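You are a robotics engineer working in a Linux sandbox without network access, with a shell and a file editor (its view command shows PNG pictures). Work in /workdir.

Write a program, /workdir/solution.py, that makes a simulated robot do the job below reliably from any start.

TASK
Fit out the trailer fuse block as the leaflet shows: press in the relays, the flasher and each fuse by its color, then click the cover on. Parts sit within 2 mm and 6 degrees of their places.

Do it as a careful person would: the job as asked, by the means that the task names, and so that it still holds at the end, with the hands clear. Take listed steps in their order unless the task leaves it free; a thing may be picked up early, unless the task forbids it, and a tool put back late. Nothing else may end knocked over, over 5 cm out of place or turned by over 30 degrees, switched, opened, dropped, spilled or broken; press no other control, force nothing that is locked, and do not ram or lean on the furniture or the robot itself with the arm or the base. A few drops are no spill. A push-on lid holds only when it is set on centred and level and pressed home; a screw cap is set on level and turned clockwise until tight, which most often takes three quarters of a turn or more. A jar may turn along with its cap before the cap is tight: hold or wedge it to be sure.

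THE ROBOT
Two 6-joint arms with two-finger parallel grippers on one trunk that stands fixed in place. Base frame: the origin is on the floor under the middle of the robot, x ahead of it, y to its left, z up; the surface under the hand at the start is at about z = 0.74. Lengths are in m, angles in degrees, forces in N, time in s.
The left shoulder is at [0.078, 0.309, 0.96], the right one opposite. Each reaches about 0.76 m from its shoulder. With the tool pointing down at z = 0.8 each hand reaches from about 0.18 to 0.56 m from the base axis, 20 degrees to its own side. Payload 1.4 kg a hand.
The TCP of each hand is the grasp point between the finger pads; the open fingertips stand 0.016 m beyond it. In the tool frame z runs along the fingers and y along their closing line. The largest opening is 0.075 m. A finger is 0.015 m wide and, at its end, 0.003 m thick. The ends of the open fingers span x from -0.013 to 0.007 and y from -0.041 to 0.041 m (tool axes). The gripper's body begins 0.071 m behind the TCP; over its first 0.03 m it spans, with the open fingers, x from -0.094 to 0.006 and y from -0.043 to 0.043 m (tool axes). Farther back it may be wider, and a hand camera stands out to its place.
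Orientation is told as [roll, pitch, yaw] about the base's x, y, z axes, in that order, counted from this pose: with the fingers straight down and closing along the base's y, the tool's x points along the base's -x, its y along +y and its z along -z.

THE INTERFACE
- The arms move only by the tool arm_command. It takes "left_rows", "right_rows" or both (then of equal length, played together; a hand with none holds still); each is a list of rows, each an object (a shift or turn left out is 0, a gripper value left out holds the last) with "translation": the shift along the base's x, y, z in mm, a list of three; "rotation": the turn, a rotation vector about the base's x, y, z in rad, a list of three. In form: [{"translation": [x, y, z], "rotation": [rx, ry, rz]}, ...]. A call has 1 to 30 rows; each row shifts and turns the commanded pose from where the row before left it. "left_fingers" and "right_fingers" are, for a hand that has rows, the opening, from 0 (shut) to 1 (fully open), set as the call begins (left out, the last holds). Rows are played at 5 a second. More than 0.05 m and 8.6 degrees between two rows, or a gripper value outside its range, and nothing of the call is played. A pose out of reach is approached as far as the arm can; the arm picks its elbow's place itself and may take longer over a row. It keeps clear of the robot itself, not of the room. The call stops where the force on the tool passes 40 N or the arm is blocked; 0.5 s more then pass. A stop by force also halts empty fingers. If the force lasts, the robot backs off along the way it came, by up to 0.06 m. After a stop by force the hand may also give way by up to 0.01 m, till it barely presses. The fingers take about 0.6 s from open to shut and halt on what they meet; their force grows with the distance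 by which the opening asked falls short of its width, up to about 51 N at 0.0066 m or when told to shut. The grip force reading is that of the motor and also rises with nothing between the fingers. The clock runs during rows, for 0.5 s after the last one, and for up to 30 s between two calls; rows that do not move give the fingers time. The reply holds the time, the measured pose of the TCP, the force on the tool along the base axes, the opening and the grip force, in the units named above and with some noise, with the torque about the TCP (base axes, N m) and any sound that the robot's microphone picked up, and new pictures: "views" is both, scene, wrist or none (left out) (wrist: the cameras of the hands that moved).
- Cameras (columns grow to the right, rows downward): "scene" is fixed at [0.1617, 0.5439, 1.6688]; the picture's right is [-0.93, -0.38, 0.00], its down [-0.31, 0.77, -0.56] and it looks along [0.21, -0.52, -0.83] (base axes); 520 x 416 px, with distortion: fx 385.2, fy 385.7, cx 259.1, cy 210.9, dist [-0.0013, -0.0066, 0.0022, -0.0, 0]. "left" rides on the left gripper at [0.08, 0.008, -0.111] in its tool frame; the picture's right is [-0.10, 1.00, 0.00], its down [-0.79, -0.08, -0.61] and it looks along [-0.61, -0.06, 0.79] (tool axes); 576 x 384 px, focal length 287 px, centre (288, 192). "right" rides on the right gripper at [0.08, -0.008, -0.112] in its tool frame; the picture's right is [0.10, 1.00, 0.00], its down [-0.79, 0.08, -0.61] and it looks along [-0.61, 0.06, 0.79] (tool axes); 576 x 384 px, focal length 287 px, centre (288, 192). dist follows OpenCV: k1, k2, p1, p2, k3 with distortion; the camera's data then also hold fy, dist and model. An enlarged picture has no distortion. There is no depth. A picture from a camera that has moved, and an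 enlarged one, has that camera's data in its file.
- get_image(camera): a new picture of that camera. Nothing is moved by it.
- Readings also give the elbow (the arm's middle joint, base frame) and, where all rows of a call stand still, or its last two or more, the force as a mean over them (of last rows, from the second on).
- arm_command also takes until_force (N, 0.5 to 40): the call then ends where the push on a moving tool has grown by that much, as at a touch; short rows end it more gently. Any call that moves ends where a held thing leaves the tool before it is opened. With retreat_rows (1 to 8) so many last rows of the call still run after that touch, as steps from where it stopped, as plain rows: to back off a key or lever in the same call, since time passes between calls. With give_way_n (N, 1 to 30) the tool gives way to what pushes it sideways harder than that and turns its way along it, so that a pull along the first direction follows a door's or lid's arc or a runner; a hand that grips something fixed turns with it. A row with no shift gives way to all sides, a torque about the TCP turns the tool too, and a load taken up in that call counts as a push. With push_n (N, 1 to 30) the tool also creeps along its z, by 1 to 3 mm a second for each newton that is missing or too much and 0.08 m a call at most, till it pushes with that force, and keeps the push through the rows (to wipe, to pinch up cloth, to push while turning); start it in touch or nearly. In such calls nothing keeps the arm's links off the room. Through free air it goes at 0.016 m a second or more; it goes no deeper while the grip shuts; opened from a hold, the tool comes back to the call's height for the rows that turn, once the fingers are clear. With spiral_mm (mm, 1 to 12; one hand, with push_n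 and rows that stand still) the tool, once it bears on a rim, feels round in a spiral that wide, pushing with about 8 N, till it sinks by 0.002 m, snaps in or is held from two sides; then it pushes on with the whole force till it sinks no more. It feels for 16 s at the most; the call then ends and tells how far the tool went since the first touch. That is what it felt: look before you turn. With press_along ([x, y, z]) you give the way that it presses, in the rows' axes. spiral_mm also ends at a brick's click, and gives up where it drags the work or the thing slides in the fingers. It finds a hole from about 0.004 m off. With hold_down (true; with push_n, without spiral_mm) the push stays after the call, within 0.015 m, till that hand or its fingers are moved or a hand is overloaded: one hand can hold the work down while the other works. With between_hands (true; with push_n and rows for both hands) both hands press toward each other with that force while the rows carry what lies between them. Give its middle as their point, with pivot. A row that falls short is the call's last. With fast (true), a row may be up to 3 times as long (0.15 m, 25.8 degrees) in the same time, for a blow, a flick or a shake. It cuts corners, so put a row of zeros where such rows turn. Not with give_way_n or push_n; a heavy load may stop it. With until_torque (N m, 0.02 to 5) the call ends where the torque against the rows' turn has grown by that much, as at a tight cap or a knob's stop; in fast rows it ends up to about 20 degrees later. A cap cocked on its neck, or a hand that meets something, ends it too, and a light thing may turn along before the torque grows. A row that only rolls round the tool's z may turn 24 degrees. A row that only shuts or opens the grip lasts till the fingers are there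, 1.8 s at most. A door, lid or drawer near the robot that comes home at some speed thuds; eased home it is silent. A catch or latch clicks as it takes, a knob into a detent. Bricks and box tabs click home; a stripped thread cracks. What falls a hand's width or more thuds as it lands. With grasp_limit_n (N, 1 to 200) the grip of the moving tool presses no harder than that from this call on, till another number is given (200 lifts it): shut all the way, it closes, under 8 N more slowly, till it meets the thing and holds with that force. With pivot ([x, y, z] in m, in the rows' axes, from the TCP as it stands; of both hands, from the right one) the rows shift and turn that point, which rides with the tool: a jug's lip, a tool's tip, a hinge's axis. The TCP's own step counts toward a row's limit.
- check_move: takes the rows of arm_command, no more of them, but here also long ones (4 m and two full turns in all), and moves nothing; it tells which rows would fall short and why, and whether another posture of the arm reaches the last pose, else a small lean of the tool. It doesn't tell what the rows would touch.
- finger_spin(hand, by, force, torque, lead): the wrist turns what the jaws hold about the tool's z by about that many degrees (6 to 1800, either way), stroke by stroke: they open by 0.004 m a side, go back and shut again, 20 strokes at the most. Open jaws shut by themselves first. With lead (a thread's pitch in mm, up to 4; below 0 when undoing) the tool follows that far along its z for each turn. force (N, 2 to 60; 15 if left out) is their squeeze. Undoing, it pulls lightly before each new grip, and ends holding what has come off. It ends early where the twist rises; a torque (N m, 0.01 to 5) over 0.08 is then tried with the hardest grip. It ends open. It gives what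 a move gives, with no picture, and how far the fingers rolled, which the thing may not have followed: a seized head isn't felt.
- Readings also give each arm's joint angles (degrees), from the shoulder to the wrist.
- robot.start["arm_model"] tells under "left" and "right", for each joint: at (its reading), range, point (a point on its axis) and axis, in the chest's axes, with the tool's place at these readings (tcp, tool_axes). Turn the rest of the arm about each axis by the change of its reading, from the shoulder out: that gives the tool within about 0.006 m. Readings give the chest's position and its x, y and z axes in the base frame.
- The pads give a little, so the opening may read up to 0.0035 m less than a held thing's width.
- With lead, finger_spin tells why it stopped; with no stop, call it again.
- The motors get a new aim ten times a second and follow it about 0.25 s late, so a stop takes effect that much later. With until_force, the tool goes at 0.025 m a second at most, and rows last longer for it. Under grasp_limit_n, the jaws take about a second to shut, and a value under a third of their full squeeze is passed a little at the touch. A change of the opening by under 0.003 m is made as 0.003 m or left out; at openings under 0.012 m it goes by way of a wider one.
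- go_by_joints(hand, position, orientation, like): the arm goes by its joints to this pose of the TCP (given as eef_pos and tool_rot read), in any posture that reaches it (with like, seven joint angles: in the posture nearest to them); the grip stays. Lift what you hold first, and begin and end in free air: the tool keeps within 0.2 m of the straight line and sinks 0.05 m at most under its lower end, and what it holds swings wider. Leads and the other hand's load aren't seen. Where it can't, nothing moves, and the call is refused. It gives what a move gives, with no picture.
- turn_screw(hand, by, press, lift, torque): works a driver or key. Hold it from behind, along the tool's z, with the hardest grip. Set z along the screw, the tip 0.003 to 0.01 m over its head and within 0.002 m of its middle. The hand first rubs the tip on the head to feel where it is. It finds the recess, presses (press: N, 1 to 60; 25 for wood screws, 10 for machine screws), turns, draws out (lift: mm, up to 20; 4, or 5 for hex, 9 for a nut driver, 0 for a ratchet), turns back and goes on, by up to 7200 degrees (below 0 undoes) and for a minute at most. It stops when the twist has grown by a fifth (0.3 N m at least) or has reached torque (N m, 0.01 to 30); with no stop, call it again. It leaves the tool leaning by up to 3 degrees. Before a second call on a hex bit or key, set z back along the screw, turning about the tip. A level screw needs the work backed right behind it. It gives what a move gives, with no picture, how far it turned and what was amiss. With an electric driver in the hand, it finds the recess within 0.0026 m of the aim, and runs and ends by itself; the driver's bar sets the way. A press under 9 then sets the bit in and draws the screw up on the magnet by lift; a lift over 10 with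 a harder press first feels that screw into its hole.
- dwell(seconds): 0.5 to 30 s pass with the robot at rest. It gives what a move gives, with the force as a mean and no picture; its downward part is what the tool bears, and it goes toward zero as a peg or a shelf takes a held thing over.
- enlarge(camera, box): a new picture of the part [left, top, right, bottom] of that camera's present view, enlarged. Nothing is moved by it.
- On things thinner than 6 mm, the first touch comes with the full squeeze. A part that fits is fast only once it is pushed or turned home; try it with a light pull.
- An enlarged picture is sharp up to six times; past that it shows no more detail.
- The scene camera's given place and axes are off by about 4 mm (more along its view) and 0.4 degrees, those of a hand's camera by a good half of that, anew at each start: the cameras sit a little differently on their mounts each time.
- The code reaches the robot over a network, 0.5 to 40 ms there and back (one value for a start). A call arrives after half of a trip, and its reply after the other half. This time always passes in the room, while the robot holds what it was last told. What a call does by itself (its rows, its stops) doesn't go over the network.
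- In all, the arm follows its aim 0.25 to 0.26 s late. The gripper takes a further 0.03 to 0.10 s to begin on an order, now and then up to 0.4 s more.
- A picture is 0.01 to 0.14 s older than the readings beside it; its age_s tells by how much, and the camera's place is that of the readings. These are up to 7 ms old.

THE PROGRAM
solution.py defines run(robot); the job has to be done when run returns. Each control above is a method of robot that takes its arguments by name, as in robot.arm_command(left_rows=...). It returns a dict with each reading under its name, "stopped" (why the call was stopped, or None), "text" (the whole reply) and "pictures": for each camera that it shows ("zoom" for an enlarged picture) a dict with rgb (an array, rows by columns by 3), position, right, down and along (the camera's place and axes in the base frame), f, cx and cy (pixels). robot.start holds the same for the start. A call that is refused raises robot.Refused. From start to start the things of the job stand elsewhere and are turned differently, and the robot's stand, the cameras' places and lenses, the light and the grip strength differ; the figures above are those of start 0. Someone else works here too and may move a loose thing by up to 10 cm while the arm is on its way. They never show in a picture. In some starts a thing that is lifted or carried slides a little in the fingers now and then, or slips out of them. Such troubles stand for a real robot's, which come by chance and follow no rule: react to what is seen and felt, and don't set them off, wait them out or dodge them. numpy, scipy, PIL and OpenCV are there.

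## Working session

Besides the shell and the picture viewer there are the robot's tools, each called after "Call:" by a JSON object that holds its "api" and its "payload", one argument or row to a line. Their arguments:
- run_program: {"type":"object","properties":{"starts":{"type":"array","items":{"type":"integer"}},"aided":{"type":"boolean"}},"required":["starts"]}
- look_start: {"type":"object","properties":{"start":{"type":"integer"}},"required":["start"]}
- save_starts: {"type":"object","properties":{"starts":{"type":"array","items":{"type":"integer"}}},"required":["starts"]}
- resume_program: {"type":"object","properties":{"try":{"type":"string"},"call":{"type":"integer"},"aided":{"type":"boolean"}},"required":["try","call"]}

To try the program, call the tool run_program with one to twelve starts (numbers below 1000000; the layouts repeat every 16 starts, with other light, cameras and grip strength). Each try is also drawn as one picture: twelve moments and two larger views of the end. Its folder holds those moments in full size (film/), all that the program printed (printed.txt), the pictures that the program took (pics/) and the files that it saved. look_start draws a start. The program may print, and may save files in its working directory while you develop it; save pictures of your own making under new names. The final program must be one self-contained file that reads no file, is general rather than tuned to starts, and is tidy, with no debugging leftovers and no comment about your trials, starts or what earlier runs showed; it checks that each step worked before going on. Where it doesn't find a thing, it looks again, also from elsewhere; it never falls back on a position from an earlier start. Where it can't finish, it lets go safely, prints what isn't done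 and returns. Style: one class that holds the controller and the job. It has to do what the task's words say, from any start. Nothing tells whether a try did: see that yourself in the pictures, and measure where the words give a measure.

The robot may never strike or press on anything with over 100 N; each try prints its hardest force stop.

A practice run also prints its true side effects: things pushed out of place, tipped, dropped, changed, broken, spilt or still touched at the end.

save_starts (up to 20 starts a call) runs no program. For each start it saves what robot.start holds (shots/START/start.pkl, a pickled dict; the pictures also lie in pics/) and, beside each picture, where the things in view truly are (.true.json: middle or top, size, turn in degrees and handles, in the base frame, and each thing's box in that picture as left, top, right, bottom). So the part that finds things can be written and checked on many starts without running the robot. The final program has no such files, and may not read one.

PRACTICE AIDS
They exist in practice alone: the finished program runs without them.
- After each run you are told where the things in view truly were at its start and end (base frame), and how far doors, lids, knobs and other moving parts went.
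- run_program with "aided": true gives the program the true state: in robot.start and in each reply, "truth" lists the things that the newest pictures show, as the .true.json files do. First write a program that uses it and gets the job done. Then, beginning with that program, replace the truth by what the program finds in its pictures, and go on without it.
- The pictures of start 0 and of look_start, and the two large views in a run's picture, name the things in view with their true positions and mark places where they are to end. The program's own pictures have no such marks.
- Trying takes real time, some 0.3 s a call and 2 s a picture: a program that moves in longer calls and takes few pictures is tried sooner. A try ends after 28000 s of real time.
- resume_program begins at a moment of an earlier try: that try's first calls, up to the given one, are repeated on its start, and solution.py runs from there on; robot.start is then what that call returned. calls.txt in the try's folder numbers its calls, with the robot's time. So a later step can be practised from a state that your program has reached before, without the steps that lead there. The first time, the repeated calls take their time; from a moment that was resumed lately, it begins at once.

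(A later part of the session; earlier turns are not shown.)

```bash
cd /workdir; cat src/g_grasp.py src/m_core.py src/n_cal.py
```

```text
# ---------------------------------------------------------------- grasps

TIP = np.array([-0.0007, 0, 0.016])         # the middle between the fingers' ends, in the tool's frame
UP = np.array([0, 0, 1.0])
HOVER = 0.045


def grasp(spin, lean, beyond, height, tilt):
    """The tool's pose in a part's frame. With no lean it comes from the head; at -90 from a side, camera to the head."""
    return (turn("z", spin) @ shift(beyond * MM, 0, height * MM) @ turn("y", -lean) @ turn("x", tilt) @ DOWN
            @ shift(*-TIP))


def grasps_of(shape):
    """All grasps of a shape: their poses, widths and costs, and whether they leave the pins free to go in."""
    rows = []
    half = np.ptp(shape.corners, axis=0) / 2 / MM
    for spin in range(0, 360, 15 if shape is FLASHER else 90):
        width, thick = (15, 15) if shape is FLASHER else half[:2] if spin % 180 else half[1::-1]
        if shape is COVER:
            rows += [((spin, lean, 0, 56, 0), 12 if spin % 180 else 58, abs(lean - 5) / 15 + (spin % 180) / 60, True)
                     for lean in (-30, -15, 0, 10, 20, 30, 45)]
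            continue
        best, height = (20, 8) if shape is FUSE else (25, 10) if shape is RELAY else (30, 11)
        for lean in (-55, -45, -30, -15, 0, 10, 20, 30, 40, 48, 55):
            rows.append(((spin, lean, 0, height, 0), 2 * width, ((lean - best) / 22) ** 2 + 3 * (thick < 6), True))
        for lean, tilt in itertools.product((-125, -110, -100, -90, -80, -70, 75, 90, 105, 115, 125, 135), (0, -8, 8)):
            deep = min(6, thick - 1.6 - 6.3 * abs(np.cos(np.radians(lean))) - (width + 6) * np.radians(abs(tilt)))
            rows.append(((spin, lean, np.sign(lean) * deep, 7, tilt), 2 * width,
                         (abs(abs(lean) - 90) / 25) ** 2 + (lean > 0) + abs(tilt) / 3, False))
    names, widths, costs, by_head = map(np.array, zip(*rows))
    return SimpleNamespace(poses=np.array([grasp(*name) for name in names]), names=names.round(), widths=widths * MM, costs=costs, by_head=by_head)


for one in (FUSE, RELAY, FLASHER, COVER):
    one.grasps = grasps_of(one)


def posture_costs(q):
    """How near a posture is to the joints' limits and to full stretch; infinite if it leaves no room to adjust."""
    room = joint_room(q)
    return np.where((room > 2) & (q[..., 2] > 30), 6 / np.maximum(room, 1) + np.maximum(50 - q[..., 2], 0) / 8, np.inf)


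def squared_up(shape, held):
    """A part's pose in the tool's frame once the shutting fingers have centred and aligned it."""
    across = held[1, :3] * [1, 1, 0]
    if shape is not FLASHER:
        across = np.where(abs(across) == abs(across).max(), across, 0)
    pinch = np.array([0, 0, at(inv(held), TIP - [0, 0, 0.005])[2]])
    turned = rot(np.cross(held[:3, :3] @ unit(across), [0, 1, 0])) @ held[:3, :3]
    return pose(turned, at(held, pinch) * [1, 0, 1] - turned @ pinch)


def twins(shape, T):
    """The poses in which a part looks and fits the same as at T."""
    return [T] if shape is RELAY else [T, T @ turn("z", 180)]


def with_roll(shape, doubt):
    """The round flasher may also have rolled."""
    return doubt + doubt_of(0, (0, 0, 6 * (shape is FLASHER)))

# ---------------------------------------------------------------- the job

OTHER = {"left": "right", "right": "left"}
REST = {hand: tool_pose((0.29, -0.3 * SIDE[hand], 0.95)) for hand in HANDS}
AWAY = {hand: tool_pose((0.24, -0.46 * SIDE[hand], 0.96), -40 * SIDE[hand]) for hand in HANDS}
USUAL_POSTURE = np.array([25, 35, 95, 50, 90, 25.0])
FUSE_SLOTS = ("yellow", "green", "red", "orange", "blue", "purple")     # from left to right
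CONVINCING = 0.33                                                       # the rating from which a fit is believed
STAGING = 9                                                             # the cost of setting a part down on its way
Setback = InterruptedError


def need(done, failure):
    if not done:
        raise Setback(failure)


def parts_list():
    """The parts in the leaflet's order, each with its seat in the block's frame."""
    rows = [("left relay", RELAY, None, RELAY_ROW, RELAY_SPACING), ("right relay", RELAY, None, RELAY_ROW, -RELAY_SPACING),
            ("flasher", FLASHER, None, RELAY_ROW, 0)]
    rows += [(f"{colour} fuse", FUSE, colour, FUSE_ROW, (2.5 - FUSE_SLOTS.index(colour)) * FUSE_PITCH)
             for colour in ("red", "green", "yellow", "purple", "blue", "orange")]
    return [SimpleNamespace(name=name, shape=shape, colour=colour, seat=shift(x * MM, y * MM), pose=None, last_seen=None,
                            seated=False, misses=np.zeros(len(shape.grasps.costs)))
            for name, shape, colour, x, y in rows + [("cover", COVER, None, 0, 0)]]


class FuseBlockJob:
    """Controller and job. Poses are 4 x 4 matrices in the base frame, corrected by the calibration."""

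    def __init__(self, robot):
        self.robot = robot
        self.readings = {}
        self.arms = {hand: SimpleNamespace(
            motors=None, aim=None, trend=np.zeros(6), friction=np.array([-FRICTION, FRICTION]),
            offsets=np.zeros(6), base=np.zeros(3), mount=nominal_mount(hand), fingertips=None, white=np.full(3, 150.0),
            load=None, held=None, taken=None, width=None)
            for hand in HANDS}
        self.play, self.snapped = PLAY, False
        self.block = self.leaflet = None
        self.sightings, self.racks, self.parts = [], [], parts_list()
        self.note(robot.start)

    # ------------------------------------------------------------ readings

    def note(self, reply):
        self.readings.update(reply)
        self.snapped |= any("heard" in line and ("snap" in line or "click" in line)
                            for line in reply.get("text", "").splitlines())
        if "heard" in reply.get("text", ""): self.trace([l for l in reply["text"].splitlines() if "heard" in l])  # trace
        for hand, arm in self.arms.items():
            turned = Rotation.from_euler("xyz", self.readings[f"{hand}_tool_rot"], degrees=True).as_matrix()
            motors = inverse(hand, pose(turned, self.readings[f"{hand}_eef_pos"]) @ DOWN)
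            told = np.delete(self.readings[f"{hand}_joint angles"], 2)
            motors = np.where(abs(motors - told) < 0.3, (motors + told) / 2, told)
            if arm.motors is not None:
                moved = motors - arm.motors
                arm.trend = np.clip(arm.trend + np.where(abs(moved) > 0.09, moved / 0.125, 0), -1, 1)
            arm.motors = motors
        return reply

    def links(self, hand):
        arm = self.arms[hand]
        sag, side = give(hand, arm.motors, arm.trend)
        return arm.motors + arm.offsets + sag + self.play * side

    def pose_at(self, hand, links):
        return shift(*self.arms[hand].base) @ forward(hand, links)

    def solve(self, hand, poses):
        return inverse(hand, shift(*-self.arms[hand].base) @ poses)

    def tool(self, hand):
        return self.pose_at(hand, self.links(hand))

    def gap(self, hand):
        return self.readings[f"{hand}_finger_gap"]

    def force(self, hand):
        return np.array(self.readings[f"{hand}_wrist_force"])

    def look(self, hand, point=None, zoom=1.0):
        """A picture from a hand's camera, enlarged about a point if zoom is over 1."""
        arm, other = self.arms[hand], self.arms[OTHER[hand]]
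        tools = {h: self.tool(h) for h in HANDS}
        if other.load and not arm.load:
            tools[OTHER[hand]] = other.load.pose @ inv(other.held)
        screens = [(tools[h] @ shift(y=side * self.gap(h) / 2), FINGERS[side]) for h in HANDS for side in (-1, 1)]
        view = SimpleNamespace(hand=hand, tool=tools[hand], camera=tools[hand] @ arm.mount, motors=arm.motors,
                               trend=arm.trend, white=arm.white, screens=screens + [(T, GRIPPER) for T in tools.values()])
        if zoom > 1:
            view.f, view.centre = FOCAL, PICTURE / 2
            box = (PICTURE / zoom).astype(int)
            corner = np.clip(project(view, point) - box / 2, 0, PICTURE - box).astype(int)
            picture = self.robot.enlarge(camera=hand, box=[int(v) for v in (*corner, *(corner + box))])["pictures"]["zoom"]
        else:
            picture = self.robot.get_image(camera=hand)["pictures"][hand]
        view.rgb, view.f, view.centre = picture["rgb"], picture["f"], np.array([picture["cx"], picture["cy"]]) - 0.5
        return view

    # ------------------------------------------------------------ motion

    def motors_for(self, hand, links, trend=0.0):
        sag, side = give(hand, links, trend)
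        return links - self.arms[hand].offsets - sag - self.play * side

    def anchor(self, hand):
        """Sets the arm's aim to where it stands, so that the aim is known."""
        arm = self.arms[hand]
        motors = np.clip(arm.motors, LOWEST, HIGHEST)
        T = forward(hand, motors)
        angles = Rotation.from_matrix((T @ DOWN)[:3, :3]).as_euler("xyz", degrees=True)
        self.note(self.robot.go_by_joints(hand=hand, position=T[:3, 3].tolist(), orientation=angles.tolist()))
        arm.aim = motors

    def send(self, hand, aims, opening=None, **options):
        """Plays joint aims, one to a row. False if the arm was stopped or fell short."""
        arm = self.arms[hand]
        if arm.aim is None:
            self.anchor(hand)
        if opening is not None:
            options[f"{hand}_fingers"] = float(np.clip(opening / WIDEST, 0, 1))
        aims = np.clip(aims, LOWEST + 0.3, HIGHEST - 0.3)
        rows, last = [], forward(hand, arm.aim)
        for T in (forward(hand, aim) for aim in aims):
            move, turning = T[:3, 3] - last[:3, 3], rotvec(T[:3, :3] @ last[:3, :3].T)
            pieces = int(max(np.linalg.norm(move) / 0.049, np.linalg.norm(turning) / np.radians(8.5))) + 1
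            rows += [{"translation": (move / pieces / MM).tolist(), "rotation": (turning / pieces).tolist()}] * pieces
            last = T
        for first in range(0, len(rows), 30):
            reply = self.note(self.robot.arm_command(**{f"{hand}_rows": rows[first:first + 30]}, **options))
            options.pop(f"{hand}_fingers", None)
            if reply["stopped"] or "short" in reply["text"]:
                self.trace("stopped", hand, reply["stopped"], [l for l in reply["text"].split("\n") if "short" in l])
                arm.aim = None
                return False
        arm.aim = aims[-1]
        return True

    def follow(self, hand, path, **options):
        """Leads the links along a path of joint angles, each aim ahead of its joint by the friction."""
        arm = self.arms[hand]
        start, last, trend, aims = arm.motors, self.links(hand), arm.trend, []
        for links in path:
            way = np.clip((links - last) / 0.04, -1, 1)
            trend = np.clip(trend + (links - last) / 0.125, -1, 1)
            aims.append(self.motors_for(hand, links, trend) + abs(way) * np.where(way > 0, *arm.friction[::-1]))
            last = links
        return self.send(hand, aims, **options)

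    def line(self, hand, start, goal, pace=0.03, turning=7.0):
        """Joint angles along a straight way, a row's worth apart."""
        count = int(max(np.linalg.norm(goal[:3, 3] - start[:3, 3]) / pace, angle_between(start, goal) / turning)) + 1
        return self.solve(hand, np.array([between(start, goal, (k + 1) / count) for k in range(count)]))

    def swing(self, hand, start, goal):
        """Joint angles along the way on which all joints turn evenly."""
        first, last = self.solve(hand, start), self.solve(hand, goal)
        fine = np.linspace(first, last, 13)
        poses = [forward(hand, q) for q in fine]
        count = max(max(np.linalg.norm(a[:3, 3] - b[:3, 3]) / 0.042, angle_between(a, b) / 7.5)
                    for a, b in zip(poses, poses[1:])) * 12
        return np.linspace(first, last, int(max(count, abs(last - first).max() / 12)) + 2)[1:]

    def glide(self, hand, goal, pace=0.02, **options):
        path = self.line(hand, self.tool(hand), goal, pace)
        return not np.isnan(path).any() and self.follow(hand, path, **options)

    def nudge(self, hand, goal, free=True):
        """One small step to a pose. In free air, what the joints fall short by tells their friction."""
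        arm = self.arms[hand]
        if arm.aim is None:
            self.anchor(hand)
        wanted = np.nan_to_num(self.solve(hand, goal) - self.links(hand))
        way = np.sign(wanted) * (abs(wanted) > 0.07)
        slack = self.play * (way - arm.trend) * abs(way) * [1, 0, 0, 0, 0.5, 1]
        aim = np.where(way != 0, arm.motors + wanted + slack + np.where(way > 0, *arm.friction[::-1]), arm.aim)
        if not self.send(hand, [aim]):
            return False
        self.trace("  nudge", hand, wanted.round(2), "left", (self.solve(hand, goal) - self.links(hand)).round(2),
                   "lag", (aim - arm.motors).round(2))
        for j in np.flatnonzero(way * free):
            side = int(way[j] > 0)
            lag = arm.friction[side, j] + 0.5 * (aim[j] - arm.motors[j] - arm.friction[side, j])
            arm.friction[side, j] = way[j] * np.clip(way[j] * lag, 0.1, 2.5 * FRICTION[j])
        return True

    def approach(self, hand, goal, back, steps=(0.016, 0.007, 0.0025, 0), within=1.5 * MM):
        """Comes to a pose against the direction back, in shrinking steps that keep the joints sliding."""
        for distance in steps:
            if not self.nudge(hand, shift(*back * distance) @ goal, free=distance > 0.002):
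                return False
        for _ in range(3):
            miss = at(self.tool(hand), TIP) - at(goal, TIP)
            self.trace("approach", hand, (miss / MM).round(1))
            if abs(miss).max() < within:
                return True
            self.nudge(hand, goal, free=False)
        return np.linalg.norm(at(self.tool(hand), TIP) - at(goal, TIP)) < 2.5 * within

    def travel(self, hand, goal, opening=None, beside=False):
        """Goes to a pose by the lowest way that keeps clear of the bench. The other arm makes room, unless beside."""
        arm, other, start = self.arms[hand], OTHER[hand], self.tool(hand)
        balls = hand_balls(max(self.gap(hand), opening or 0))
        if arm.load:
            balls = np.vstack([balls, placed_balls(arm.held, arm.load.shape)])
        boxes, there = [TABLE] + self.obstacles(), self.arm_balls(other, self.links(other))

        def apart(path):
            return min(ball_distance(self.arm_balls(hand, q), there) for q in path)

        def room_on(path):
            room = clearance(hand, np.array([self.pose_at(hand, q) for q in path]), balls, boxes).min()
            return min(room, apart(path) + 0.01) if beside else room

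        needed, ways = min(0.022, room_on([self.links(hand), self.solve(hand, goal)]) - 0.003), []
        raised = [[shift(z=max(0, level - T[2, 3])) @ T for T in (start, goal)] for level in (0.85, 0.89, 0.94, 1.0)]
        for stops in [[]] + raised + [[raised[k][0], via[hand], raised[k][1]] for via in (REST, AWAY) for k in (0, 2)]:
            stops = [start] + [T for T in stops if joint_room(self.solve(hand, T)) > 1] + [goal]
            path = np.vstack([self.swing(hand, a, b) for a, b in zip(stops, stops[1:]) if not np.allclose(a, b)]
                             or [self.solve(hand, goal)])
            ways.append((room_on(np.vstack([path, (path + np.vstack([self.links(hand), path[:-1]])) / 2])), path))
            if ways[-1][0] >= needed:
                break
        room, path = max(ways, key=lambda way: way[0])
        self.trace("travel", hand, goal[:3, 3].round(3), "ways", len(ways), "rows", len(path), "room %.3f %.3f" % (room, needed))
        if room < min(0.006, needed):
            return False
        if not beside and apart(path) < 0.04:
            self.travel(other, AWAY[other], beside=True)
        return self.follow(hand, path, opening=opening)

    def arm_balls(self, hand, links):
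        return arm_balls(hand, links, self.arms[hand].base)

    # ------------------------------------------------------------ calibration

    def sight_block(self, view, span=0.04):
        """Finds the block in a view and keeps the sighting for the calibration."""
        fit = find_block(view, inv(view.camera) @ self.block, span)
        if fit:
            sag, side = give(view.hand, view.motors, view.trend)
            self.sightings.append(SimpleNamespace(hand=view.hand, fit=fit, links=view.motors + sag, side=side))
            self.calibrate()
        return fit

    def calibrate(self):
        """Fits the block's place, the backlash, the arms' errors and the cameras' mounts to all sightings."""
        slop = np.diag(np.r_[[0.7 * MM] * 3, [np.radians(0.15)] * 3] ** 2)
        whiten = [np.linalg.inv(np.linalg.cholesky(slop + s.fit.spread)) for s in self.sightings]
        per_arm = np.r_[0.4, 0.5, 0.5, 4, 4, 4, np.array([3, 4, 3, 1.7, 1.7, 3.5]) * MM, [np.radians(0.25)] * 3]
        doubt = np.r_[0.2, 0.2, 0.5 * MM, 5, 1, [0.4] * 6, per_arm, per_arm]
        usual = np.r_[self.block[:2, 3], TABLE_Z + BLOCK_HEIGHT, np.zeros(len(doubt) - 3)]

        def unpack(x):
            arms = {}
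            for hand, y in zip(HANDS, x[11:].reshape(2, -1)):
                drift = (forward(hand, USUAL_POSTURE + y[:6]) - forward(hand, USUAL_POSTURE))[:3, 3]
                arms[hand] = y[:6], y[6:9] - drift, nominal_mount(hand) @ twist(y[9:])
            return shift(*x[:3]) @ turn("z", x[3]), PLAY * np.exp(x[4] + x[5:11]), arms

        def misfit(x):
            block, play, arms = unpack(x)
            out = [(x - usual) / doubt]
            for s, W in zip(self.sightings, whiten):
                offsets, base, mount = arms[s.hand]
                camera = shift(*base) @ forward(s.hand, s.links + offsets + play * s.side) @ mount
                miss = W @ untwist(inv(camera @ s.fit.pose) @ block)
                out.append(miss / (1 + (miss / 3) ** 2) ** 0.25)
            for hand, arm in self.arms.items():
                if arm.fingertips is not None:
                    tips = at(inv(arms[hand][2]), FINGERTIPS)
                    out.append((tips[:, :2] / tips[:, 2:] - arm.fingertips).ravel() / 0.001)
            return np.concatenate(out)

        x = least_squares(misfit, usual, x_scale=np.minimum(doubt, np.r_[0.01, 0.01, doubt[2:]]), max_nfev=12).x
        self.block, self.play, arms = unpack(x)
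        for hand, arm in self.arms.items():
            arm.offsets, arm.base, arm.mount = arms[hand]
        self.trace("calibrated", x[:4], "rms %.2f" % misfit(x)[len(x):].std(), self.play.round(2), *[(y[:6].round(1), (y[6:12] / MM).round(1)) for y in x[11:].reshape(2, -1)])

    def view_pose(self, hand, target, distance, yaw, lean, side=0.0, row=100):
        """The tool's pose from which its camera sees the target at this distance, in this picture row."""
        T = turn("z", yaw) @ turn("x", side) @ tool_pose((0, 0, 0), 0, lean)
        ray = unit(np.array([0, (row - 192) / 287, 1]))
        return shift(*(target - at(T @ self.arms[hand].mount, ray * distance))) @ T

    def trace(self, *words):
        pass

    # ------------------------------------------------------------ learning the arms and the bench

    def fixtures(self):
        """Boxes round what stands fast: the robot's stand, the block on its board and the leaflets."""
        ground = self.block @ shift(z=-BLOCK_HEIGHT)
        boxes = STAND + [box(ground, (0.135, 0.245, 0.026)), block_box(self.block),
                         box(ground @ shift(0.26, -0.23, 0.135), (0.2, 0.44, 0.28))]
        foot = ground @ shift(0.085, 0.24) if self.leaflet is None else self.leaflet
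        length = 0.5 if self.leaflet is None else 0.44
        return boxes + [box(foot @ turn("y", LEAFLET_LEAN) @ shift(0.05, 0, 0.15), (0.1, length, 0.32))]

    def obstacles(self, but=None):
        lying = [shape_box(part.shape, part.pose) for part in self.parts
                 if part.pose is not None and part is not but and not self.holder(part)]
        return self.fixtures() + self.racks + lying

    def block_viewpoints(self, hand):
        """A few poses that see the block, with the wrist's joints set very differently."""
        target = at(self.block, [-0.012, 0, 0])
        choices = list(itertools.product((0.24, 0.29, 0.34, 0.39, 0.44, 0.5), range(-135, 91, 15),
                                         (-10, 5, 20, 35, 50), (-30, -15, 0, 15, 30)))
        poses = np.array([self.view_pose(hand, target, *choice) for choice in choices])
        q = self.solve(hand, poses)
        distance = np.array(choices)[:, 0]
        eyes = (poses @ self.arms[hand].mount)[:, :3, 3]
        ok = (joint_room(q) > 6) & (poses[:, 2, 3] > 0.87) & ((eyes - target)[:, 2] / distance > 0.55)
        ok[ok] = clearance(hand, poses[ok], hand_balls(WIDEST), self.fixtures()) > 0.025
        poses, q, distance = poses[ok], q[ok], distance[ok]
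        low, high = np.percentile(q[:, 3:], [5, 95], axis=0)
        low, high = np.maximum(low, [0, 60, -70]), np.minimum(high, [80, 120, 70])
        chosen = []
        for wish in ((0.4, 0.6, 1), (0.9, 0, 0.7), (0.1, 1, 0.5), (0.9, 0.8, 0.2), (0.2, 0.2, 0), (0.5, 0.5, 0.6)):
            off = (q[:, 3:] - low) / (high - low) - wish
            chosen.append(poses[((off ** 2) @ [0.5, 1, 2] + 3 * distance).argmin()])
        return chosen

    def learn_arm(self, hand):
        """Calibrates one arm and its camera on the block and on its own fingertips."""
        arm, views = self.arms[hand], []
        for k in range(12):
            count = sum(s.hand == hand for s in self.sightings)
            if k >= 6 and count >= 5 and arm.fingertips is not None:
                break
            self.travel(hand, self.block_viewpoints(hand)[k % 6], WIDEST)
            views.append(self.look(hand))
            centre = self.block[:3, 3]
            zoom = np.linalg.norm(views[-1].camera[:3, 3] - centre) / (0.18 if count else 0.28)
            self.sight_block(self.look(hand, centre, zoom), 0.05 if count else 0.09)
            tips = find_fingertips(views, arm.mount) if k >= 4 else None
            if tips is not None:
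                arm.fingertips = (tips - views[0].centre) / views[0].f
        self.calibrate()
        return arm.fingertips is not None and sum(s.hand == hand for s in self.sightings) >= 3

    def find_the_block(self):
        """Looks over the bench with the right hand's camera until it shows the block."""
        for x, y in itertools.product((0.36, 0.28, 0.44), (-0.22, -0.05, -0.4)):
            self.follow("right", self.swing("right", self.tool("right"), tool_pose((x, y, 0.97))), opening=WIDEST)
            view = self.look("right")
            self.block = shift(x + 0.12, y, TABLE_Z + BLOCK_HEIGHT)
            fit = find_block(view, inv(view.camera) @ self.block, 0.2)
            if fit:
                self.block = shift(*(view.camera @ fit.pose)[:2, 3], TABLE_Z + BLOCK_HEIGHT)
                return True
        return False
```

```bash
cd /workdir; cat src/o_search.py src/p_plan.py
```

```text
    # ------------------------------------------------------------ finding the parts

    def survey(self, near=None, skew=0):
        """Looks over the bench from above, or over the part of it near a point. Gives the views and their charts."""
        cells = at(self.block, np.mgrid[-0.24:0.13:0.02, -0.46:0.47:0.02, -BLOCK_HEIGHT:0:1].reshape(3, -1).T)
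        cells = cells[(cells[:, 0] > 0.17) & (near is None or np.linalg.norm((cells - near)[:, :2], axis=1) < 0.14)]
        poses = np.array([tool_pose((x, y, z), yaw + skew, lean) for x, y, z, yaw, lean in itertools.product(
            np.arange(0.25, 0.56, 0.05), np.arange(-0.6, 0.41, 0.1), (0.93, 0.99), range(-50, 51, 25), (-25, -10, 5))])
        options, shown = [], []
        for hand, arm in self.arms.items():
            ok = (joint_room(self.solve(hand, poses)) > 6) & (poses[:, 1, 3] * SIDE[hand] < 0.15)
            ok[ok] = clearance(hand, poses[ok], hand_balls(WIDEST), self.fixtures()) > 0.03
            for T in poses[ok]:
                view = SimpleNamespace(camera=T @ arm.mount, f=FOCAL, centre=PICTURE / 2)
                options.append((hand, T))
                shown.append(well_placed(project(view, cells))
                             * np.clip((unit(view.camera[:3, 3] - cells)[:, 2] - 0.65) / 0.2, 0, 1))
        shown, covered, views = np.array(shown), np.zeros(len(cells)), []
        for _ in range(14):
            gain = np.maximum(shown - covered, 0).sum(1)
            if gain.max() < 0.012 * len(cells) + 3:
                break
            here = {hand: self.tool(hand)[:3, 3] for hand in HANDS}
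            best = (gain / [1 + 2 * np.linalg.norm(T[:3, 3] - here[hand]) for hand, T in options]).argmax()
            hand, T = options[best]
            if self.travel(hand, T, WIDEST):
                views.append(self.look(hand))
                covered = np.maximum(covered, shown[best])
            shown[best] = 0
        charts = [(view, chart_view(view, self.block)) for view in views]
        for hand, arm in self.arms.items():
            whites = [seen.white for view, seen in charts if seen and view.hand == hand]
            arm.white = np.median(whites, axis=0) if whites else arm.white
        return views, [seen for _, seen in charts if seen]

    def learn_bench(self):
        """Finds the racks, the leaflet and the parts."""
        views, charts = self.survey()
        self.racks = find_racks(merged(charts, [np.where(seen.wood, 1, -0.5 * seen.bare) for seen in charts]), self.block)
        votes = sum(leaflet_votes(view, self.block) for view in views)
        self.leaflet = self.block @ LEAFLET_FEET[votes.argmax()] if votes.max() > 25 else None
        self.trace("bench", [mm(inv(self.block) @ r.pose) for r in self.racks], votes.max(), mm(LEAFLET_FEET[votes.argmax()]))
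        self.follow_leads(self.parts, charts, 8)

    def search(self, part):
        """Looks for a part near where it was last seen, then all over the bench from other places."""
        for near, skew in ((part.last_seen, 0), (None, 12), (None, -12)):
            self.follow_leads([one for one in self.parts if one.pose is None], self.survey(near, skew)[1], 1)
            self.follow_leads([part], self.charts, 10)
            if part.pose is not None:
                return
        raise LookupError(f"the {part.name} is nowhere to be seen")

    def follow_leads(self, parts, charts, most):
        """Looks closely at the likeliest places of each missing part, until it is found."""
        self.charts, cells = charts, at(self.block, CHART)
        for part in sorted(parts, key=lambda one: [one.shape is s for s in (FLASHER, RELAY, FUSE)]):
            boxes = self.obstacles() if part.shape is FLASHER else [
                one for one in self.obstacles() if not any(one is rack for rack in self.racks)]
            taken = np.any([box_distance(one, cells) < 0.012 for one in boxes], axis=0)
            for k, place in enumerate(spots(part, charts, taken)[:most] if charts and part.pose is None else ()):
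                if self.examine(part, at(self.block, place), k):
                    break

    def viewpoint(self, target, distance, variety=0):
        """The hand and its pose that look down on the target most steeply, the present pose if that will do."""
        choices = np.array(list(itertools.product(distance + np.arange(4) * 0.05, range(-90, 91, 15), range(-25, 36, 12))))
        best = (np.inf, None, None)
        for hand, arm in self.arms.items():
            now = self.tool(hand)
            poses = np.array([self.view_pose(hand, target, *choice, row=95) for choice in choices] + [now])
            way = (poses @ arm.mount)[:, :3, 3] - target
            cost = (5 * abs(0.92 - unit(way)[:, 2]) + 5 * abs(np.linalg.norm(way, axis=1) - distance)
                    + np.r_[0.45 + abs(choices[:, 1] - 40 * np.sin(2 * variety)) / 200, variety % 3 == 2]
                    + np.linalg.norm(poses[:, :3, 3] - now[:3, 3], axis=1))
            view = SimpleNamespace(camera=now @ arm.mount, f=FOCAL, centre=PICTURE / 2)
            ok = (joint_room(self.solve(hand, poses)) > 5) & (arm.load is None)
            ok[-1] &= well_placed(project(view, target + np.array([[-1, -1, 0], [-1, 1, 0], [1, -1, 0], [1, 1, 0]])
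                                          * (distance - 0.1) / 3)).all()
            ok[ok] = clearance(hand, poses[ok], hand_balls(WIDEST), [TABLE] + self.obstacles()) > 0.02
            if ok.any() and cost[ok].min() < best[0]:
                best = cost[ok].min(), hand, poses[ok][cost[ok].argmin()]
        return best[1:]

    def look_for(self, hand, part, point, reach, block=None):
        """A picture that frames a part near a point, and knows what else may hide it."""
        block = self.block if block is None else block
        size = np.linalg.norm(part.shape.corners - part.shape.middle, axis=1).max()
        distance = np.linalg.norm((self.tool(hand) @ self.arms[hand].mount)[:3, 3] - point)
        view = self.look(hand, point, min(6, 0.6 * distance / (size + reach)))
        if part.shape is not COVER:
            view.screens += [screen_of(one) for one in self.racks + [block_box(block)]]
            view.screens += [(block @ one.seat if one.seated else one.pose, one.shape.planes[int(one.shape is FLASHER)])
                             for one in self.parts if one is not part and one.pose is not None and one.shape is not COVER]
        return view

    def levels_at(self, point):
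        """The heights of the tops on which a thing near this point may rest."""
        tops = [one for one in self.racks + self.fixtures()[3:5] if box_distance(one, [*point[:2], TABLE_Z]) < 0.012]
        return [TABLE_Z] + [one.pose[2, 3] + one.half[2] for one in tops]

    def identify(self, hand, part, point, reach):
        """Notes the part's pose if the hand's camera shows it resting near the point."""
        view = self.look_for(hand, part, point, reach)
        fit = recognise(view, part, point, self.levels_at(point), reach)
        view.fit = fit  # trace
        self.trace("identify", part.name, hand, point.round(3), fit and (round(fit.rating, 2), mm(fit.pose)))
        others = [at(one.pose, one.shape.middle) for one in self.parts if one is not part and one.pose is not None]
        if not fit or fit.rating < CONVINCING or any(np.linalg.norm(at(fit.pose, part.shape.middle) - other) < 0.012
                                                     for other in others):
            return False
        part.pose, part.last_seen = fit.pose, fit.pose[:3, 3]
        return True

    def examine(self, part, point, variety=0):
        hand, T = self.viewpoint(point, 0.36 if part.shape is COVER else 0.22, variety)
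        if hand is None or not (np.allclose(T, self.tool(hand)) or self.travel(hand, T, WIDEST)):
            return False
        return self.identify(hand, part, point, 0.07 if part.shape is COVER else 0.028)

    # ------------------------------------------------------------ planning

    def stance_costs(self, hand, part, poses, widths):
        """For tool poses that hold the part: their costs, infinite if they can't be had, and the fingers' openings."""
        raised, boxes = shift(z=HOVER) @ poses, self.obstacles(but=part)
        costs = np.maximum(posture_costs(self.solve(hand, poses)), posture_costs(self.solve(hand, raised)))
        slack, openings = np.zeros(len(poses)), np.zeros(len(poses))
        for width in np.unique(widths):
            index = np.flatnonzero(np.isfinite(costs) & (widths == width))
            balls = hand_balls(width + 0.009)
            index = index[clearance(hand, poses[index], balls, [TABLE]) > 0]
            index = index[clearance(hand, raised[index], balls, boxes) > 0.002]
            for margin in (0.007, 0.0045, 0.0025):
                free = np.minimum(clearance(hand, poses[index], hand_balls(width + 2 * margin), boxes) + 2 * MM, margin)
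                better = index[free > slack[index]]
                slack[better], openings[better] = free[free > slack[index]], width + 2 * margin
                index = index[free < margin]
        return np.where(slack > 0.5 * MM, costs + 0.007 / np.maximum(slack, 1e-4) - 1, np.inf), openings

    def grasp_costs(self, hand, part, place, only=True):
        """The costs and the openings of all grasps of the part, were it at this place."""
        grasps = part.shape.grasps
        index = np.flatnonzero(only & ((place @ grasps.poses)[:, 2, 2] < -0.45))
        costs, openings = np.full(len(grasps.costs), np.inf), grasps.widths + 0.009
        costs[index], openings[index] = self.stance_costs(hand, part, place @ grasps.poses[index], grasps.widths[index])
        return costs + part.misses, openings

    def seat_costs(self, part):
        grasps = part.shape.grasps
        return grasps.costs + np.min([self.grasp_costs("right", part, seat, grasps.by_head)[0]
                                      for seat in twins(part.shape, self.block @ part.seat)], axis=0)

    def giving_poses(self):
        """Poses of the left hand, over the middle of the bench, in which it may offer a part; with their costs."""
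        poses = np.array([shift(x, y, z) @ turn("z", yaw) @ turn("y", lean) @ turn("x", roll) @ DOWN
                          for x, y, z, yaw, lean, roll in itertools.product(
                              np.arange(0.3, 0.5, 0.045), np.arange(-0.14, 0.13, 0.065), (0.84, 0.9),
                              range(-180, 180, 15), range(-60, 61, 20), (-30, 0, 30))
                          if x > self.block[0, 3] - 0.19])
        costs = 3 * posture_costs(self.solve("left", poses)) + 10 * (poses[:, 2, 3] - 0.84)
        ok = costs < 2.5
        ok[ok] = clearance("left", poses[ok], hand_balls(0.045), [TABLE] + self.obstacles()) > 0.025
        return poses[ok], costs[ok]

    def plan_meeting(self, part, held, width, seat_costs, offers):
        """How the left hand, holding the part so, can give it to the right: (cost, its pose, the right's grasp)."""
        grasps, best = part.shape.grasps, (np.inf, None, None)
        giver, boxes = hand_balls(width), [TABLE] + self.obstacles()
        giver[:, :3] = at(inv(held), giver[:, :3])
        for k in np.argsort(seat_costs)[:min(40, np.isfinite(seat_costs).sum())]:
            taker = hand_balls(grasps.widths[k] + 0.012)
            apart = ball_distance(giver, np.c_[at(grasps.poses[k], taker[:, :3]), taker[:, 3]])
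            if seat_costs[k] > best[0] or apart < 1.5 * MM:
                continue
            ways = np.array([offers[0] @ held @ shift(z=back) @ grasps.poses[k] for back in (0, 2 * HOVER)])
            q = self.solve("right", ways)
            costs = seat_costs[k] + 0.004 / apart + offers[1] + 3 * posture_costs(q).max(0)
            index = np.argsort(costs)[:min(60, (costs < best[0]).sum())]
            for i in index[np.minimum(*(clearance("right", way[index], taker, boxes) for way in ways)) > 0.02]:
                left = self.arm_balls("left", self.solve("left", offers[0][i]))
                right = self.arm_balls("right", q[0, i])
                if min(ball_distance(left[:ARM_BALLS], right), ball_distance(left, right[:ARM_BALLS])) > 0.02:
                    best = costs[i], offers[0][i], k
                    break
        return best

    def router(self, part):
        """A function that gives, for a place, the best (cost, hand, grasp, opening) that leads on to the seat."""
        grasps, seat_costs, meetings = part.shape.grasps, self.seat_costs(part), {}
        offers = None if part.shape is COVER else self.giving_poses()

        def route(place):
            costs, openings = self.grasp_costs("right", part, place, np.isfinite(seat_costs))
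            k = (costs + seat_costs).argmin()
            best = costs[k] + seat_costs[k], "right", k, openings[k]
            costs, openings = self.grasp_costs("left", part, place, offers is not None)
            costs += grasps.costs + 2
            for k in np.argsort(costs)[:8]:
                if costs[k] < best[0]:
                    if k not in meetings:
                        meetings[k] = self.plan_meeting(part, inv(grasps.poses[k]), grasps.widths[k], seat_costs, offers)[0]
                    best = min(best, (costs[k] + meetings[k], "left", k, openings[k]))
            return best
        return route

    def free_places(self, part):
        """A few points of the bench before the block, each well clear of all things."""
        grid = at(self.block, np.mgrid[-0.19:0.03:0.015, -0.3:0.41:0.015, -BLOCK_HEIGHT:0:1].reshape(3, -1).T)
        room = np.min([box_distance(one, grid) for one in self.obstacles(but=part)], axis=0)
        room = np.where(grid[:, 0] > 0.26, room - (0.08 if part.shape is COVER else 0), 0)
        places = []
        for wish in ((0.37, -0.02), (0.33, 0.12), (0.42, -0.14), (0.36, -0.3)):
            merit = np.minimum(room, 0.06) - 0.15 * np.linalg.norm(grid[:, :2] - wish, axis=1) - (room < 0.032)
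            if merit.max() > -0.5 and all(np.linalg.norm(grid[merit.argmax()] - place) > 0.03 for place in places):
                places.append(grid[merit.argmax()])
        return places

    def plan_staging(self, hand, part, held, width, route):
        """Where the hand can set the part down so that it gets on from there: (cost, place, opening)."""
        shape = part.shape
        rests = [resting(shape, attitude, 0) for attitude in attitudes(shape, whole=True)]
        rests = [T for T in rests if abs(T[2, 2]) < 0.5 and (shape is not FUSE or abs(T[2, 1]) > 0.5)
                 or T[2, 2] > 0.5 and (shape is RELAY or shape is COVER)]
        places = np.array([shift(*point) @ turn("z", yaw) @ rest for point in self.free_places(part)
                           for yaw in range(0, 360, 30) for rest in rests if (rest @ inv(held))[2, 2] < -0.45])
        if len(places) == 0:
            return np.inf, None, None
        poses = shift(z=MM) @ places @ inv(held)
        costs, openings = self.stance_costs(hand, part, poses, np.full(len(poses), width))
        costs += 2 * (1 + poses[:, 2, 2])
        costs[[clearance_of(shape, place, self.obstacles(but=part)) < 0.006 for place in places]] = np.inf
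        index = np.flatnonzero(costs < min(costs.min() + 2, 99))
        options = [(costs[k] + route(places[k])[0], k) for k in index[::len(index) // 40 + 1]]
        cost, k = min(options, default=(np.inf, 0))
        return cost, places[k], openings[k]

    def plan_pick(self, part):
        """The best (cost, hand, grasp, opening) for a resting part, if need be only to set it down elsewhere."""
        grasps, route = part.shape.grasps, self.router(part)
        best = route(part.pose)
        for hand in HANDS if best[0] > STAGING else ():
            costs, openings = self.grasp_costs(hand, part, part.pose)
            costs += np.minimum(grasps.costs, 2 + 0.3 * grasps.costs) + STAGING - 4
            for k in np.argsort(costs)[:3]:
                if costs[k] + 4 < best[0]:
                    onward = self.plan_staging(hand, part, inv(grasps.poses[k]), grasps.widths[k], route)[0]
                    best = min(best, (costs[k] + onward, hand, k, openings[k]))
        return best
```

```bash
cd /workdir; cat src/q_act.py src/r_run.py; cat dbg.py; cat solution.py
```

```text
    # ------------------------------------------------------------ taking and giving

    def sight(self, hand, part, doubt, reach):
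        """Corrects the pose of a part that the hand is about to take. False if the picture doesn't show it there."""
        view = self.look_for(hand, part, at(part.pose, part.shape.middle), reach)
        fit = track(view, part, part.pose, with_roll(part.shape, in_frame(part.pose, doubt)), reach)
        self.trace("sight", part.name, hand, fit and (round(fit.rating, 2), mm(inv(part.pose) @ fit.pose)))
        if reach > 0.01 and not self.holder(part):
            middle = at(part.pose, part.shape.middle)
            fresh = recognise(view, part, middle, self.levels_at(middle), reach)
            self.trace("  fresh", fresh and (round(fresh.rating, 2), mm(inv(part.pose) @ fresh.pose)))
            fit = fresh if fresh and (not fit or fresh.rating > fit.rating + 0.06) else fit
        view.fit = fit  # trace
        if not fit or fit.rating < 0.8 * CONVINCING:
            return False
        part.pose = min(twins(part.shape, fit.pose), key=lambda twin: angle_between(twin, part.pose))
        return True

    def holder(self, part):
        return next((hand for hand, arm in self.arms.items() if arm.load is part), None)

    def holds(self, hand):
        """Whether the fingers stand as far apart as they should on the hand's load."""
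        return -0.0045 < self.gap(hand) - self.arms[hand].width < 0.0015

    def take(self, hand, part, k, back):
        """From just off the part, closes in on it against the direction back and grips it. False if that fails."""
        arm, grasps = self.arms[hand], part.shape.grasps
        if not (self.glide(hand, shift(*back * 0.022) @ part.pose @ grasps.poses[k])
                and self.sight(hand, part, doubt_of(2.5, 1.5), 0.005)
                and self.approach(hand, part.pose @ grasps.poses[k], back)):
            return False
        held, opening = inv(self.tool(hand)) @ part.pose, self.gap(hand)
        arm.width = grasps.widths[k]
        self.send(hand, [arm.motors] * 3, 0)
        self.trace("shut", hand, self.gap(hand), "off", mm(held @ grasps.poses[k]))
        if not self.holds(hand):
            self.send(hand, [arm.motors] * 2, opening)
            return False
        arm.load, arm.held = part, squared_up(part.shape, held)
        arm.taken = arm.held
        return True

    def let_go(self, hand, opening, back):
        """Opens the fingers where they stand and draws them off along a direction."""
        arm = self.arms[hand]
        self.send(hand, [arm.motors])
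        self.send(hand, [arm.motors] * 2, opening)
        arm.load = None
        self.withdraw(hand, back)

    def withdraw(self, hand, back, distance=HOVER):
        goal = shift(*back * distance) @ self.tool(hand)
        self.nudge(hand, between(self.tool(hand), goal, 0.006 / distance), free=False)
        return self.glide(hand, goal, 0.012)

    def check_hold(self, hand, block=None):
        """Makes sure that the load is still in the fingers, and sees how it sits there."""
        arm, part, tool = self.arms[hand], self.arms[hand].load, self.tool(hand)
        part.last_seen = tool[:3, 3]
        if self.gap(hand) < arm.width - 0.0045:
            arm.load = part.pose = None
            raise Setback("it slipped out of the fingers")
        shape, expected = part.shape, tool @ arm.taken
        view = self.look_for(hand, part, at(tool @ arm.held, shape.middle), 0.008, block)
        fit, slid = (track(view, part, expected, with_roll(shape, in_frame(arm.taken, doubt)), reach) for doubt, reach in (
            (doubt_of((1.5, 0.5, 1.5), (0.7, 2, 0.7)), 0.003), (doubt_of((5, 0.6, 5), (1, 8, 1)), 0.006)))
        self.trace("hold", hand, *[f and (round(f.rating, 2), mm(inv(tool) @ f.pose @ inv(arm.taken) @ shift(*TIP) ) ) for f in (fit, slid)])
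        if slid and slid.rating > max(CONVINCING, fit.rating + 0.1 if fit else 0):
            arm.taken, fit = inv(tool) @ slid.pose, slid
        view.fit = fit  # trace
        if fit and fit.rating > 0.6 * CONVINCING:
            arm.held = inv(tool) @ fit.pose

    def pick(self, part):
        """Takes a resting part with the hand and the grasp that suit it best."""
        grasps = part.shape.grasps
        for _ in range(4):
            cost, hand, k, opening = self.plan_pick(part)
            self.trace("plan", part.name, round(cost, 1), hand, k, grasps.names[k], opening)
            if not np.isfinite(cost):
                part.pose = None
                raise Setback("no grasp reaches it")
            planned = part.pose
            part.misses[k] += 1
            need(self.travel(hand, shift(z=HOVER) @ planned @ grasps.poses[k], opening), "the way to it is barred")
            if not self.sight(hand, part, doubt_of((8, 8, 4), (2, 2, 6)), 0.02):
                part.pose = None
                self.examine(part, at(planned, part.shape.middle))
                raise Setback("it isn't where it was seen")
            if angle_between(planned, part.pose) < 10 and np.linalg.norm((planned - part.pose)[:3, 3]) < 0.015:
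                taken = self.take(hand, part, k, UP)
                self.withdraw(hand, UP)
                need(taken, "the grasp missed")
                part.misses[k] -= 1
                return
            part.misses[k] -= 1
        raise Setback("the pictures don't agree on how it lies")

    def hand_over(self, part, offer, k):
        """The left hand holds the part out, and the right one takes it by its head."""
        left, grasps = self.arms["left"], part.shape.grasps
        need(self.travel("left", offer), "the left hand didn't get to the meeting")
        self.check_hold("left")
        planned = part.pose = self.tool("left") @ left.held
        back, start = planned[:3, 2], planned @ grasps.poses[k]
        part.misses[k] += 0.5
        need(self.travel("right", shift(*back * 2 * HOVER) @ start, grasps.widths[k] + 0.012, beside=True),
             "the right hand didn't get to the meeting")
        seen = self.glide("right", shift(*back * HOVER) @ start) and self.sight("right", part, doubt_of(6, 2.5), 0.015)
        if seen and angle_between(planned, part.pose) > 40:
            left.held = left.taken = left.held @ turn("z", 90 * round(yaw_of(inv(planned) @ part.pose) / 90))
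        elif seen and self.take("right", part, k, back):
            part.misses[k] -= 0.5
            return self.let_go("left", left.width + 0.014, -self.tool("left")[:3, 2])
        self.glide("right", shift(*back * 2 * HOVER) @ start)
        raise Setback("the right hand couldn't take it")

    def set_down(self, hand, part, place, opening):
        """Lays the part on the bench, to take it anew."""
        arm = self.arms[hand]
        need(self.travel(hand, shift(z=HOVER) @ place @ inv(arm.held)), "the way to the free place is barred")
        self.check_hold(hand)
        goal = place @ inv(arm.held)
        self.glide(hand, shift(z=0.016) @ goal, 0.012)
        for height in np.arange(0.01, -0.013, -0.003):
            self.nudge(hand, shift(z=height) @ goal, free=height > 0.005)
            above = at(self.tool(hand), TIP)[2] - at(goal, TIP)[2]
            self.trace("lower", round(height, 3), round(above, 4))
            if above - height > 0.0035 and height < 0:
                break
        part.pose, part.last_seen = place, place[:3, 3]
        self.let_go(hand, opening, UP)

    # ------------------------------------------------------------ pressing in

    def sight_seat(self, part, block):
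        """The block's pose, from a close picture of the marks round the part's seat."""
        arm = self.arms["right"]
        view = self.look("right", at(block, part.seat[:3, 3] * [0.5, 0.85, 1] + [-0.02, 0, 0]), 1 if part.shape is COVER else 1.7)
        view.screens += [(block @ one.seat, planes) for one in self.parts if one.seated for planes in one.shape.planes[:2]]
        if arm.load and part.shape is not COVER:
            view.screens += [(view.tool @ arm.held, planes) for planes in part.shape.planes]
        fits = []
        for x, y in ((0, 0), (5, 0), (-5, 0), (0, 5), (0, -5), (10, 0), (-10, 0)):
            guess = block @ shift(x * MM, y * MM)
            visible = unhidden(view, at(guess, MARKS.points))
            fit = fit_block(view, inv(view.camera) @ guess, visible=visible, tilt=0.012) if visible.sum() > 30 else None
            if fit and fit.support > 0.35 * visible.sum() and fit.slots > 8:
                fits.append(fit)
                if fit.support > 0.7 * visible.sum():
                    break
        need(fits, "the block's marks aren't seen")
        fit = max(fits, key=lambda one: one.support)
        self.trace("seat", len(fits), fit.support, fit.slots, visible.sum(), mm(inv(block @ part.seat) @ view.camera @ fit.pose @ part.seat))
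        return view.camera @ fit.pose

    def over_seat(self, seat, height):
        """The tool's pose that puts the load's lowest point this high over the seat, with no needless turn."""
        arm, tool = self.arms["right"], self.tool("right")
        pins = arm.load.shape.pins
        ideal = seat @ shift(z=pins + height) @ inv(arm.held)
        if angle_between(tool, ideal) > (0.5 if arm.load.shape is COVER else 1.5):
            return ideal
        return shift(*at(seat, [0, 0, height]) - at(tool @ arm.held, [0, 0, -pins])) @ tool

    def pins_over(self, seat):
        """Where the middle of the load's lowest points is, in the seat's frame."""
        arm = self.arms["right"]
        return at(inv(seat) @ self.tool("right") @ arm.held, [0, 0, -arm.load.shape.pins])

    def push(self, force):
        """Presses the right hand's load straight down with about this force. True if it is heard to snap home."""
        arm = self.arms["right"]
        J = jacobian("right", arm.motors, at(forward("right", arm.motors) @ arm.held, [0, 0, -arm.load.shape.pins]))
        way = np.degrees(np.linalg.solve(J, [0, 0, -MM, 0, 0, 0]))
        lead = np.clip(abs(way) / 0.01, 0, 1) * np.where(way > 0, *arm.friction[::-1])
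        self.send("right", [arm.motors + np.degrees(-J[2] * force / STIFFNESS) + lead] * 2)
        self.trace("push", force, self.force("right"), self.gap("right"), self.snapped)
        return self.snapped

    def enter(self, part, spin, block, offset):
        """Leads the pins into their slots. Gives the block's pose and whether they went in."""
        arm = self.arms["right"]
        for heights in ((0.009, 0.005), (0.002, -0.001, -0.004)):
            block = self.sight_seat(part, block)
            seat = block @ part.seat @ spin
            for height in heights:
                self.nudge("right", shift(*offset) @ self.over_seat(seat, height), free=height > 0.001)
                self.trace("  pins", height, (self.pins_over(seat) / MM).round(1))
        if self.push(4) or self.push(7):
            return block, True
        block = self.sight_seat(part, block)
        self.check_hold("right", block)
        pins = self.pins_over(block @ part.seat @ spin)
        self.trace("entered?", (pins / MM).round(1))
        if pins[2] > -0.002:
            T = self.tool("right") @ arm.held
            ray = unit(at(T, [0, 0, -part.shape.pins]) - (self.tool("right") @ arm.mount)[:3, 3])
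            arm.held = arm.taken = inv(self.tool("right")) @ shift(*ray * np.clip(-pins[2] / ray[2], -0.002, 0.002)) @ T
        return block, pins[2] < -0.002

    def press_in(self, part, spin, opening):
        """Carries the part to its seat and presses it home."""
        arm, block = self.arms["right"], self.block
        need(self.travel("right", self.over_seat(block @ part.seat @ spin, 0.035)), "the way to the block is barred")
        block = self.sight_seat(part, block)
        self.check_hold("right", block)
        self.glide("right", self.over_seat(block @ part.seat @ spin, 0.02), 0.01)
        self.snapped = False
        for dither in (0, 0, 1, -1, 2, -2):
            self.nudge("right", self.over_seat(block @ part.seat @ spin, 0.014))
            block, entered = self.enter(part, spin, block, self.tool("right")[:3, 0] * [1, 1, 0] * dither * 1.2 * MM)
            if entered:
                force = next((force for force in range(10, 32, 3) if self.push(force)), None)
                if force:
                    self.push(min(force + 3, 31))
                    part.pose, part.seated = self.block @ part.seat, True
                    self.let_go("right", opening, UP)
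                    return self.check_seated(part, block)
            self.send("right", [arm.motors])
            self.glide("right", shift(z=0.02 - self.pins_over(block @ part.seat @ spin)[2]) @ self.tool("right"), 0.005)
            self.check_hold("right", block)
        raise Setback("it doesn't go in")

    def check_seated(self, part, block):
        """Looks whether the part sits home in its seat; if not, it has to be taken again."""
        block = self.sight_seat(part, block)
        seat = block @ part.seat
        view = self.look_for("right", part, at(seat, part.shape.middle), 0.008, block)
        fit = track(view, part, seat, doubt_of((0.7, 0.7, 4), 2), 0.006)
        view.fit = fit  # trace
        self.trace("seated?", part.name, fit and (round(fit.rating, 2), mm(inv(seat) @ fit.pose)))
        if fit and fit.rating > CONVINCING and (inv(seat) @ fit.pose)[2, 3] > 0.002:
            part.pose, part.seated = fit.pose, False
            raise Setback("it stands proud of its seat")

    # ------------------------------------------------------------ the whole job

    def step(self, part):
        """Takes the part one step nearer to its seat, from wherever it is."""
        hand = self.holder(part)
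        if hand is None:
            if part.pose is None:
                self.search(part)
            return self.pick(part)
        self.check_hold(hand)
        arm = self.arms[hand]
        if hand == "right":
            spins = np.array(twins(part.shape, np.eye(4)))
            costs, openings = self.stance_costs(hand, part, self.block @ part.seat @ spins @ inv(arm.held),
                                                np.full(len(spins), arm.width))
            self.trace("seating", costs.round(1), openings)
            if costs.min() < np.inf and arm.held[2, 2] < -0.45:
                return self.press_in(part, spins[costs.argmin()], openings[costs.argmin()])
        elif part.shape is not COVER:
            cost, offer, k = self.plan_meeting(part, arm.held, arm.width, self.seat_costs(part), self.giving_poses())
            self.trace("meeting", round(cost, 1), k is not None and (part.shape.grasps.names[k], mm(offer @ DOWN)))
            if cost < 2 * STAGING:
                return self.hand_over(part, offer, k)
        cost, place, opening = self.plan_staging(hand, part, arm.held, arm.width, self.router(part))
        self.trace("staging", cost, place is not None and mm(place))
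        need(np.isfinite(cost), "there is no place to set it down")
        self.set_down(hand, part, place, opening)

    def fit(self, part):
        for _ in range(24):
            try:
                self.step(part)
            except Setback as setback:
                print(f"{part.name}: {setback}")
                self.trace("SETBACK", part.name, setback)
            if part.seated:
                return
        raise LookupError(f"the {part.name} could not be fitted")
import sys,time,pickle,traceback,os
sys.path.insert(0,'/workdir')
from job import *
np.set_printoptions(precision=4,suppress=True,linewidth=220)
SHAPES={'FUSE':FUSE,'RELAY':RELAY,'FLASHER':FLASHER,'COVER':COVER}
class Pk(pickle.Pickler):
    def persistent_id(s,o):
        if isinstance(o,SimpleNamespace): return next((k for k,v in SHAPES.items() if v is o),None)
class Up(pickle.Unpickler):
    def persistent_load(s,k): return SHAPES[k]
def dump(o,path):
    with open(path,'wb') as f: Pk(f).dump(o)
def load(path): return Up(open(path,'rb')).load()
class Dbg(FuseBlockJob):
    """development wrapper: trace file, kept views"""
    def __init__(s,robot):
        s.tf=open('trace.txt','w'); s.views=[]; s.t0=time.time(); s.ncall=0
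        outer=s
        class Count:
            def __getattr__(self,k):
                v=getattr(robot,k)
                if k in('start','Refused'): return v
                def f(**kw):
                    r=v(**kw); outer.ncall+=1
                    if 'truth' in r: outer.truth=r['truth']
                    return r
                return f
        s.truth=robot.start.get('truth')
        super().__init__(Count())
    def trace(s,*w):
        print('#%d t%.1f'%(s.ncall,s.readings.get('clock',0)),*w,file=s.tf,flush=True)
    def look(s,*a,**k):
        v=super().look(*a,**k); v.call=s.ncall; v.truth=s.truth; f=sys._getframe(1); v.who=f.f_code.co_name if f.f_code.co_name!='look_for' else f.f_back.f_code.co_name; v.shape=getattr(f.f_locals.get('part'),'shape',None); s.views.append(v); return v
    def state(s):
        return {k:v for k,v in s.__dict__.items() if k not in('robot','tf','views','readings','t0','truth','ncall','charts')}
    def checkpoint(s,name):
        dump(s.state(),f'state_{name}.pkl'); s.trace('CHECKPOINT',name)
    def restore(s,path):
        s.__dict__.update(load(path))
    def dump(s):
        for v in s.views: [vars(v).pop(k,None) for k in('tones','edge_maps')]
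        dump(s.views,'views.pkl'); dump(s.state(),'state_end.pkl')
        print('real %.0f s'%(time.time()-s.t0))
    def go(s,hand,T,**kw): return s.follow(hand,s.swing(hand,s.tool(hand),T),**kw)
def main(body,cls=Dbg):
    def run(robot):
        j=cls(robot)
        try: body(j)
        except Exception: traceback.print_exc(file=sys.stdout); j.trace(traceback.format_exc())
        finally: j.dump()
    return run
def quickcal(j):
    j.go('left',REST['left']); j.find_the_block()
    for h in('right','left'):
        j.trace('learn',h,j.learn_arm(h),[s.fit.support for s in j.sightings])

def scr(j,v):
    v.screens=[(j.tool(h)@shift(y=s*j.gap(h)/2),FINGERS[s]) for h in HANDS for s in(-1,1)]; return v
def mmdeg(T): return (untwist(T)*np.r_[[1000]*3,[57.3]*3]).round(2)
def st(j,h,tag):
    a=j.arms[h]; r=j.readings
    W=np.r_[j.force(h),r[h+'_ft_torque']]
    j.trace(tag,'lag',(a.aim-a.motors).round(2) if a.aim is not None else None,'tau',(jacobian(h,a.motors).T@W).round(2),'F',W[:3],'gap',j.gap(h),[l for l in r['text'].split('\n') if not l.startswith(('left_','right_','chest','clock')) and 'joints allow' not in l])
import sys; sys.path.insert(0,'/workdir')
from dbg import *
def body(j):
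    quickcal(j); j.checkpoint('cal')
    j.learn_bench(); j.checkpoint('bench')
    print([p.name for p in j.parts if p.pose is None])
    for i in (0,2,3):
        p=j.parts[i]
        for k in range(6):
            try: j.step(p)
            except Setback as e: print(p.name,e); j.trace('SETBACK',p.name,e)
            j.checkpoint(f'{i}_{k}')
            if p.seated or time.time()-j.t0>1300: break
        print(p.name,p.seated,j.readings['clock'])
        if j.holder(p) or time.time()-j.t0>1300: break
run=main(body)
```

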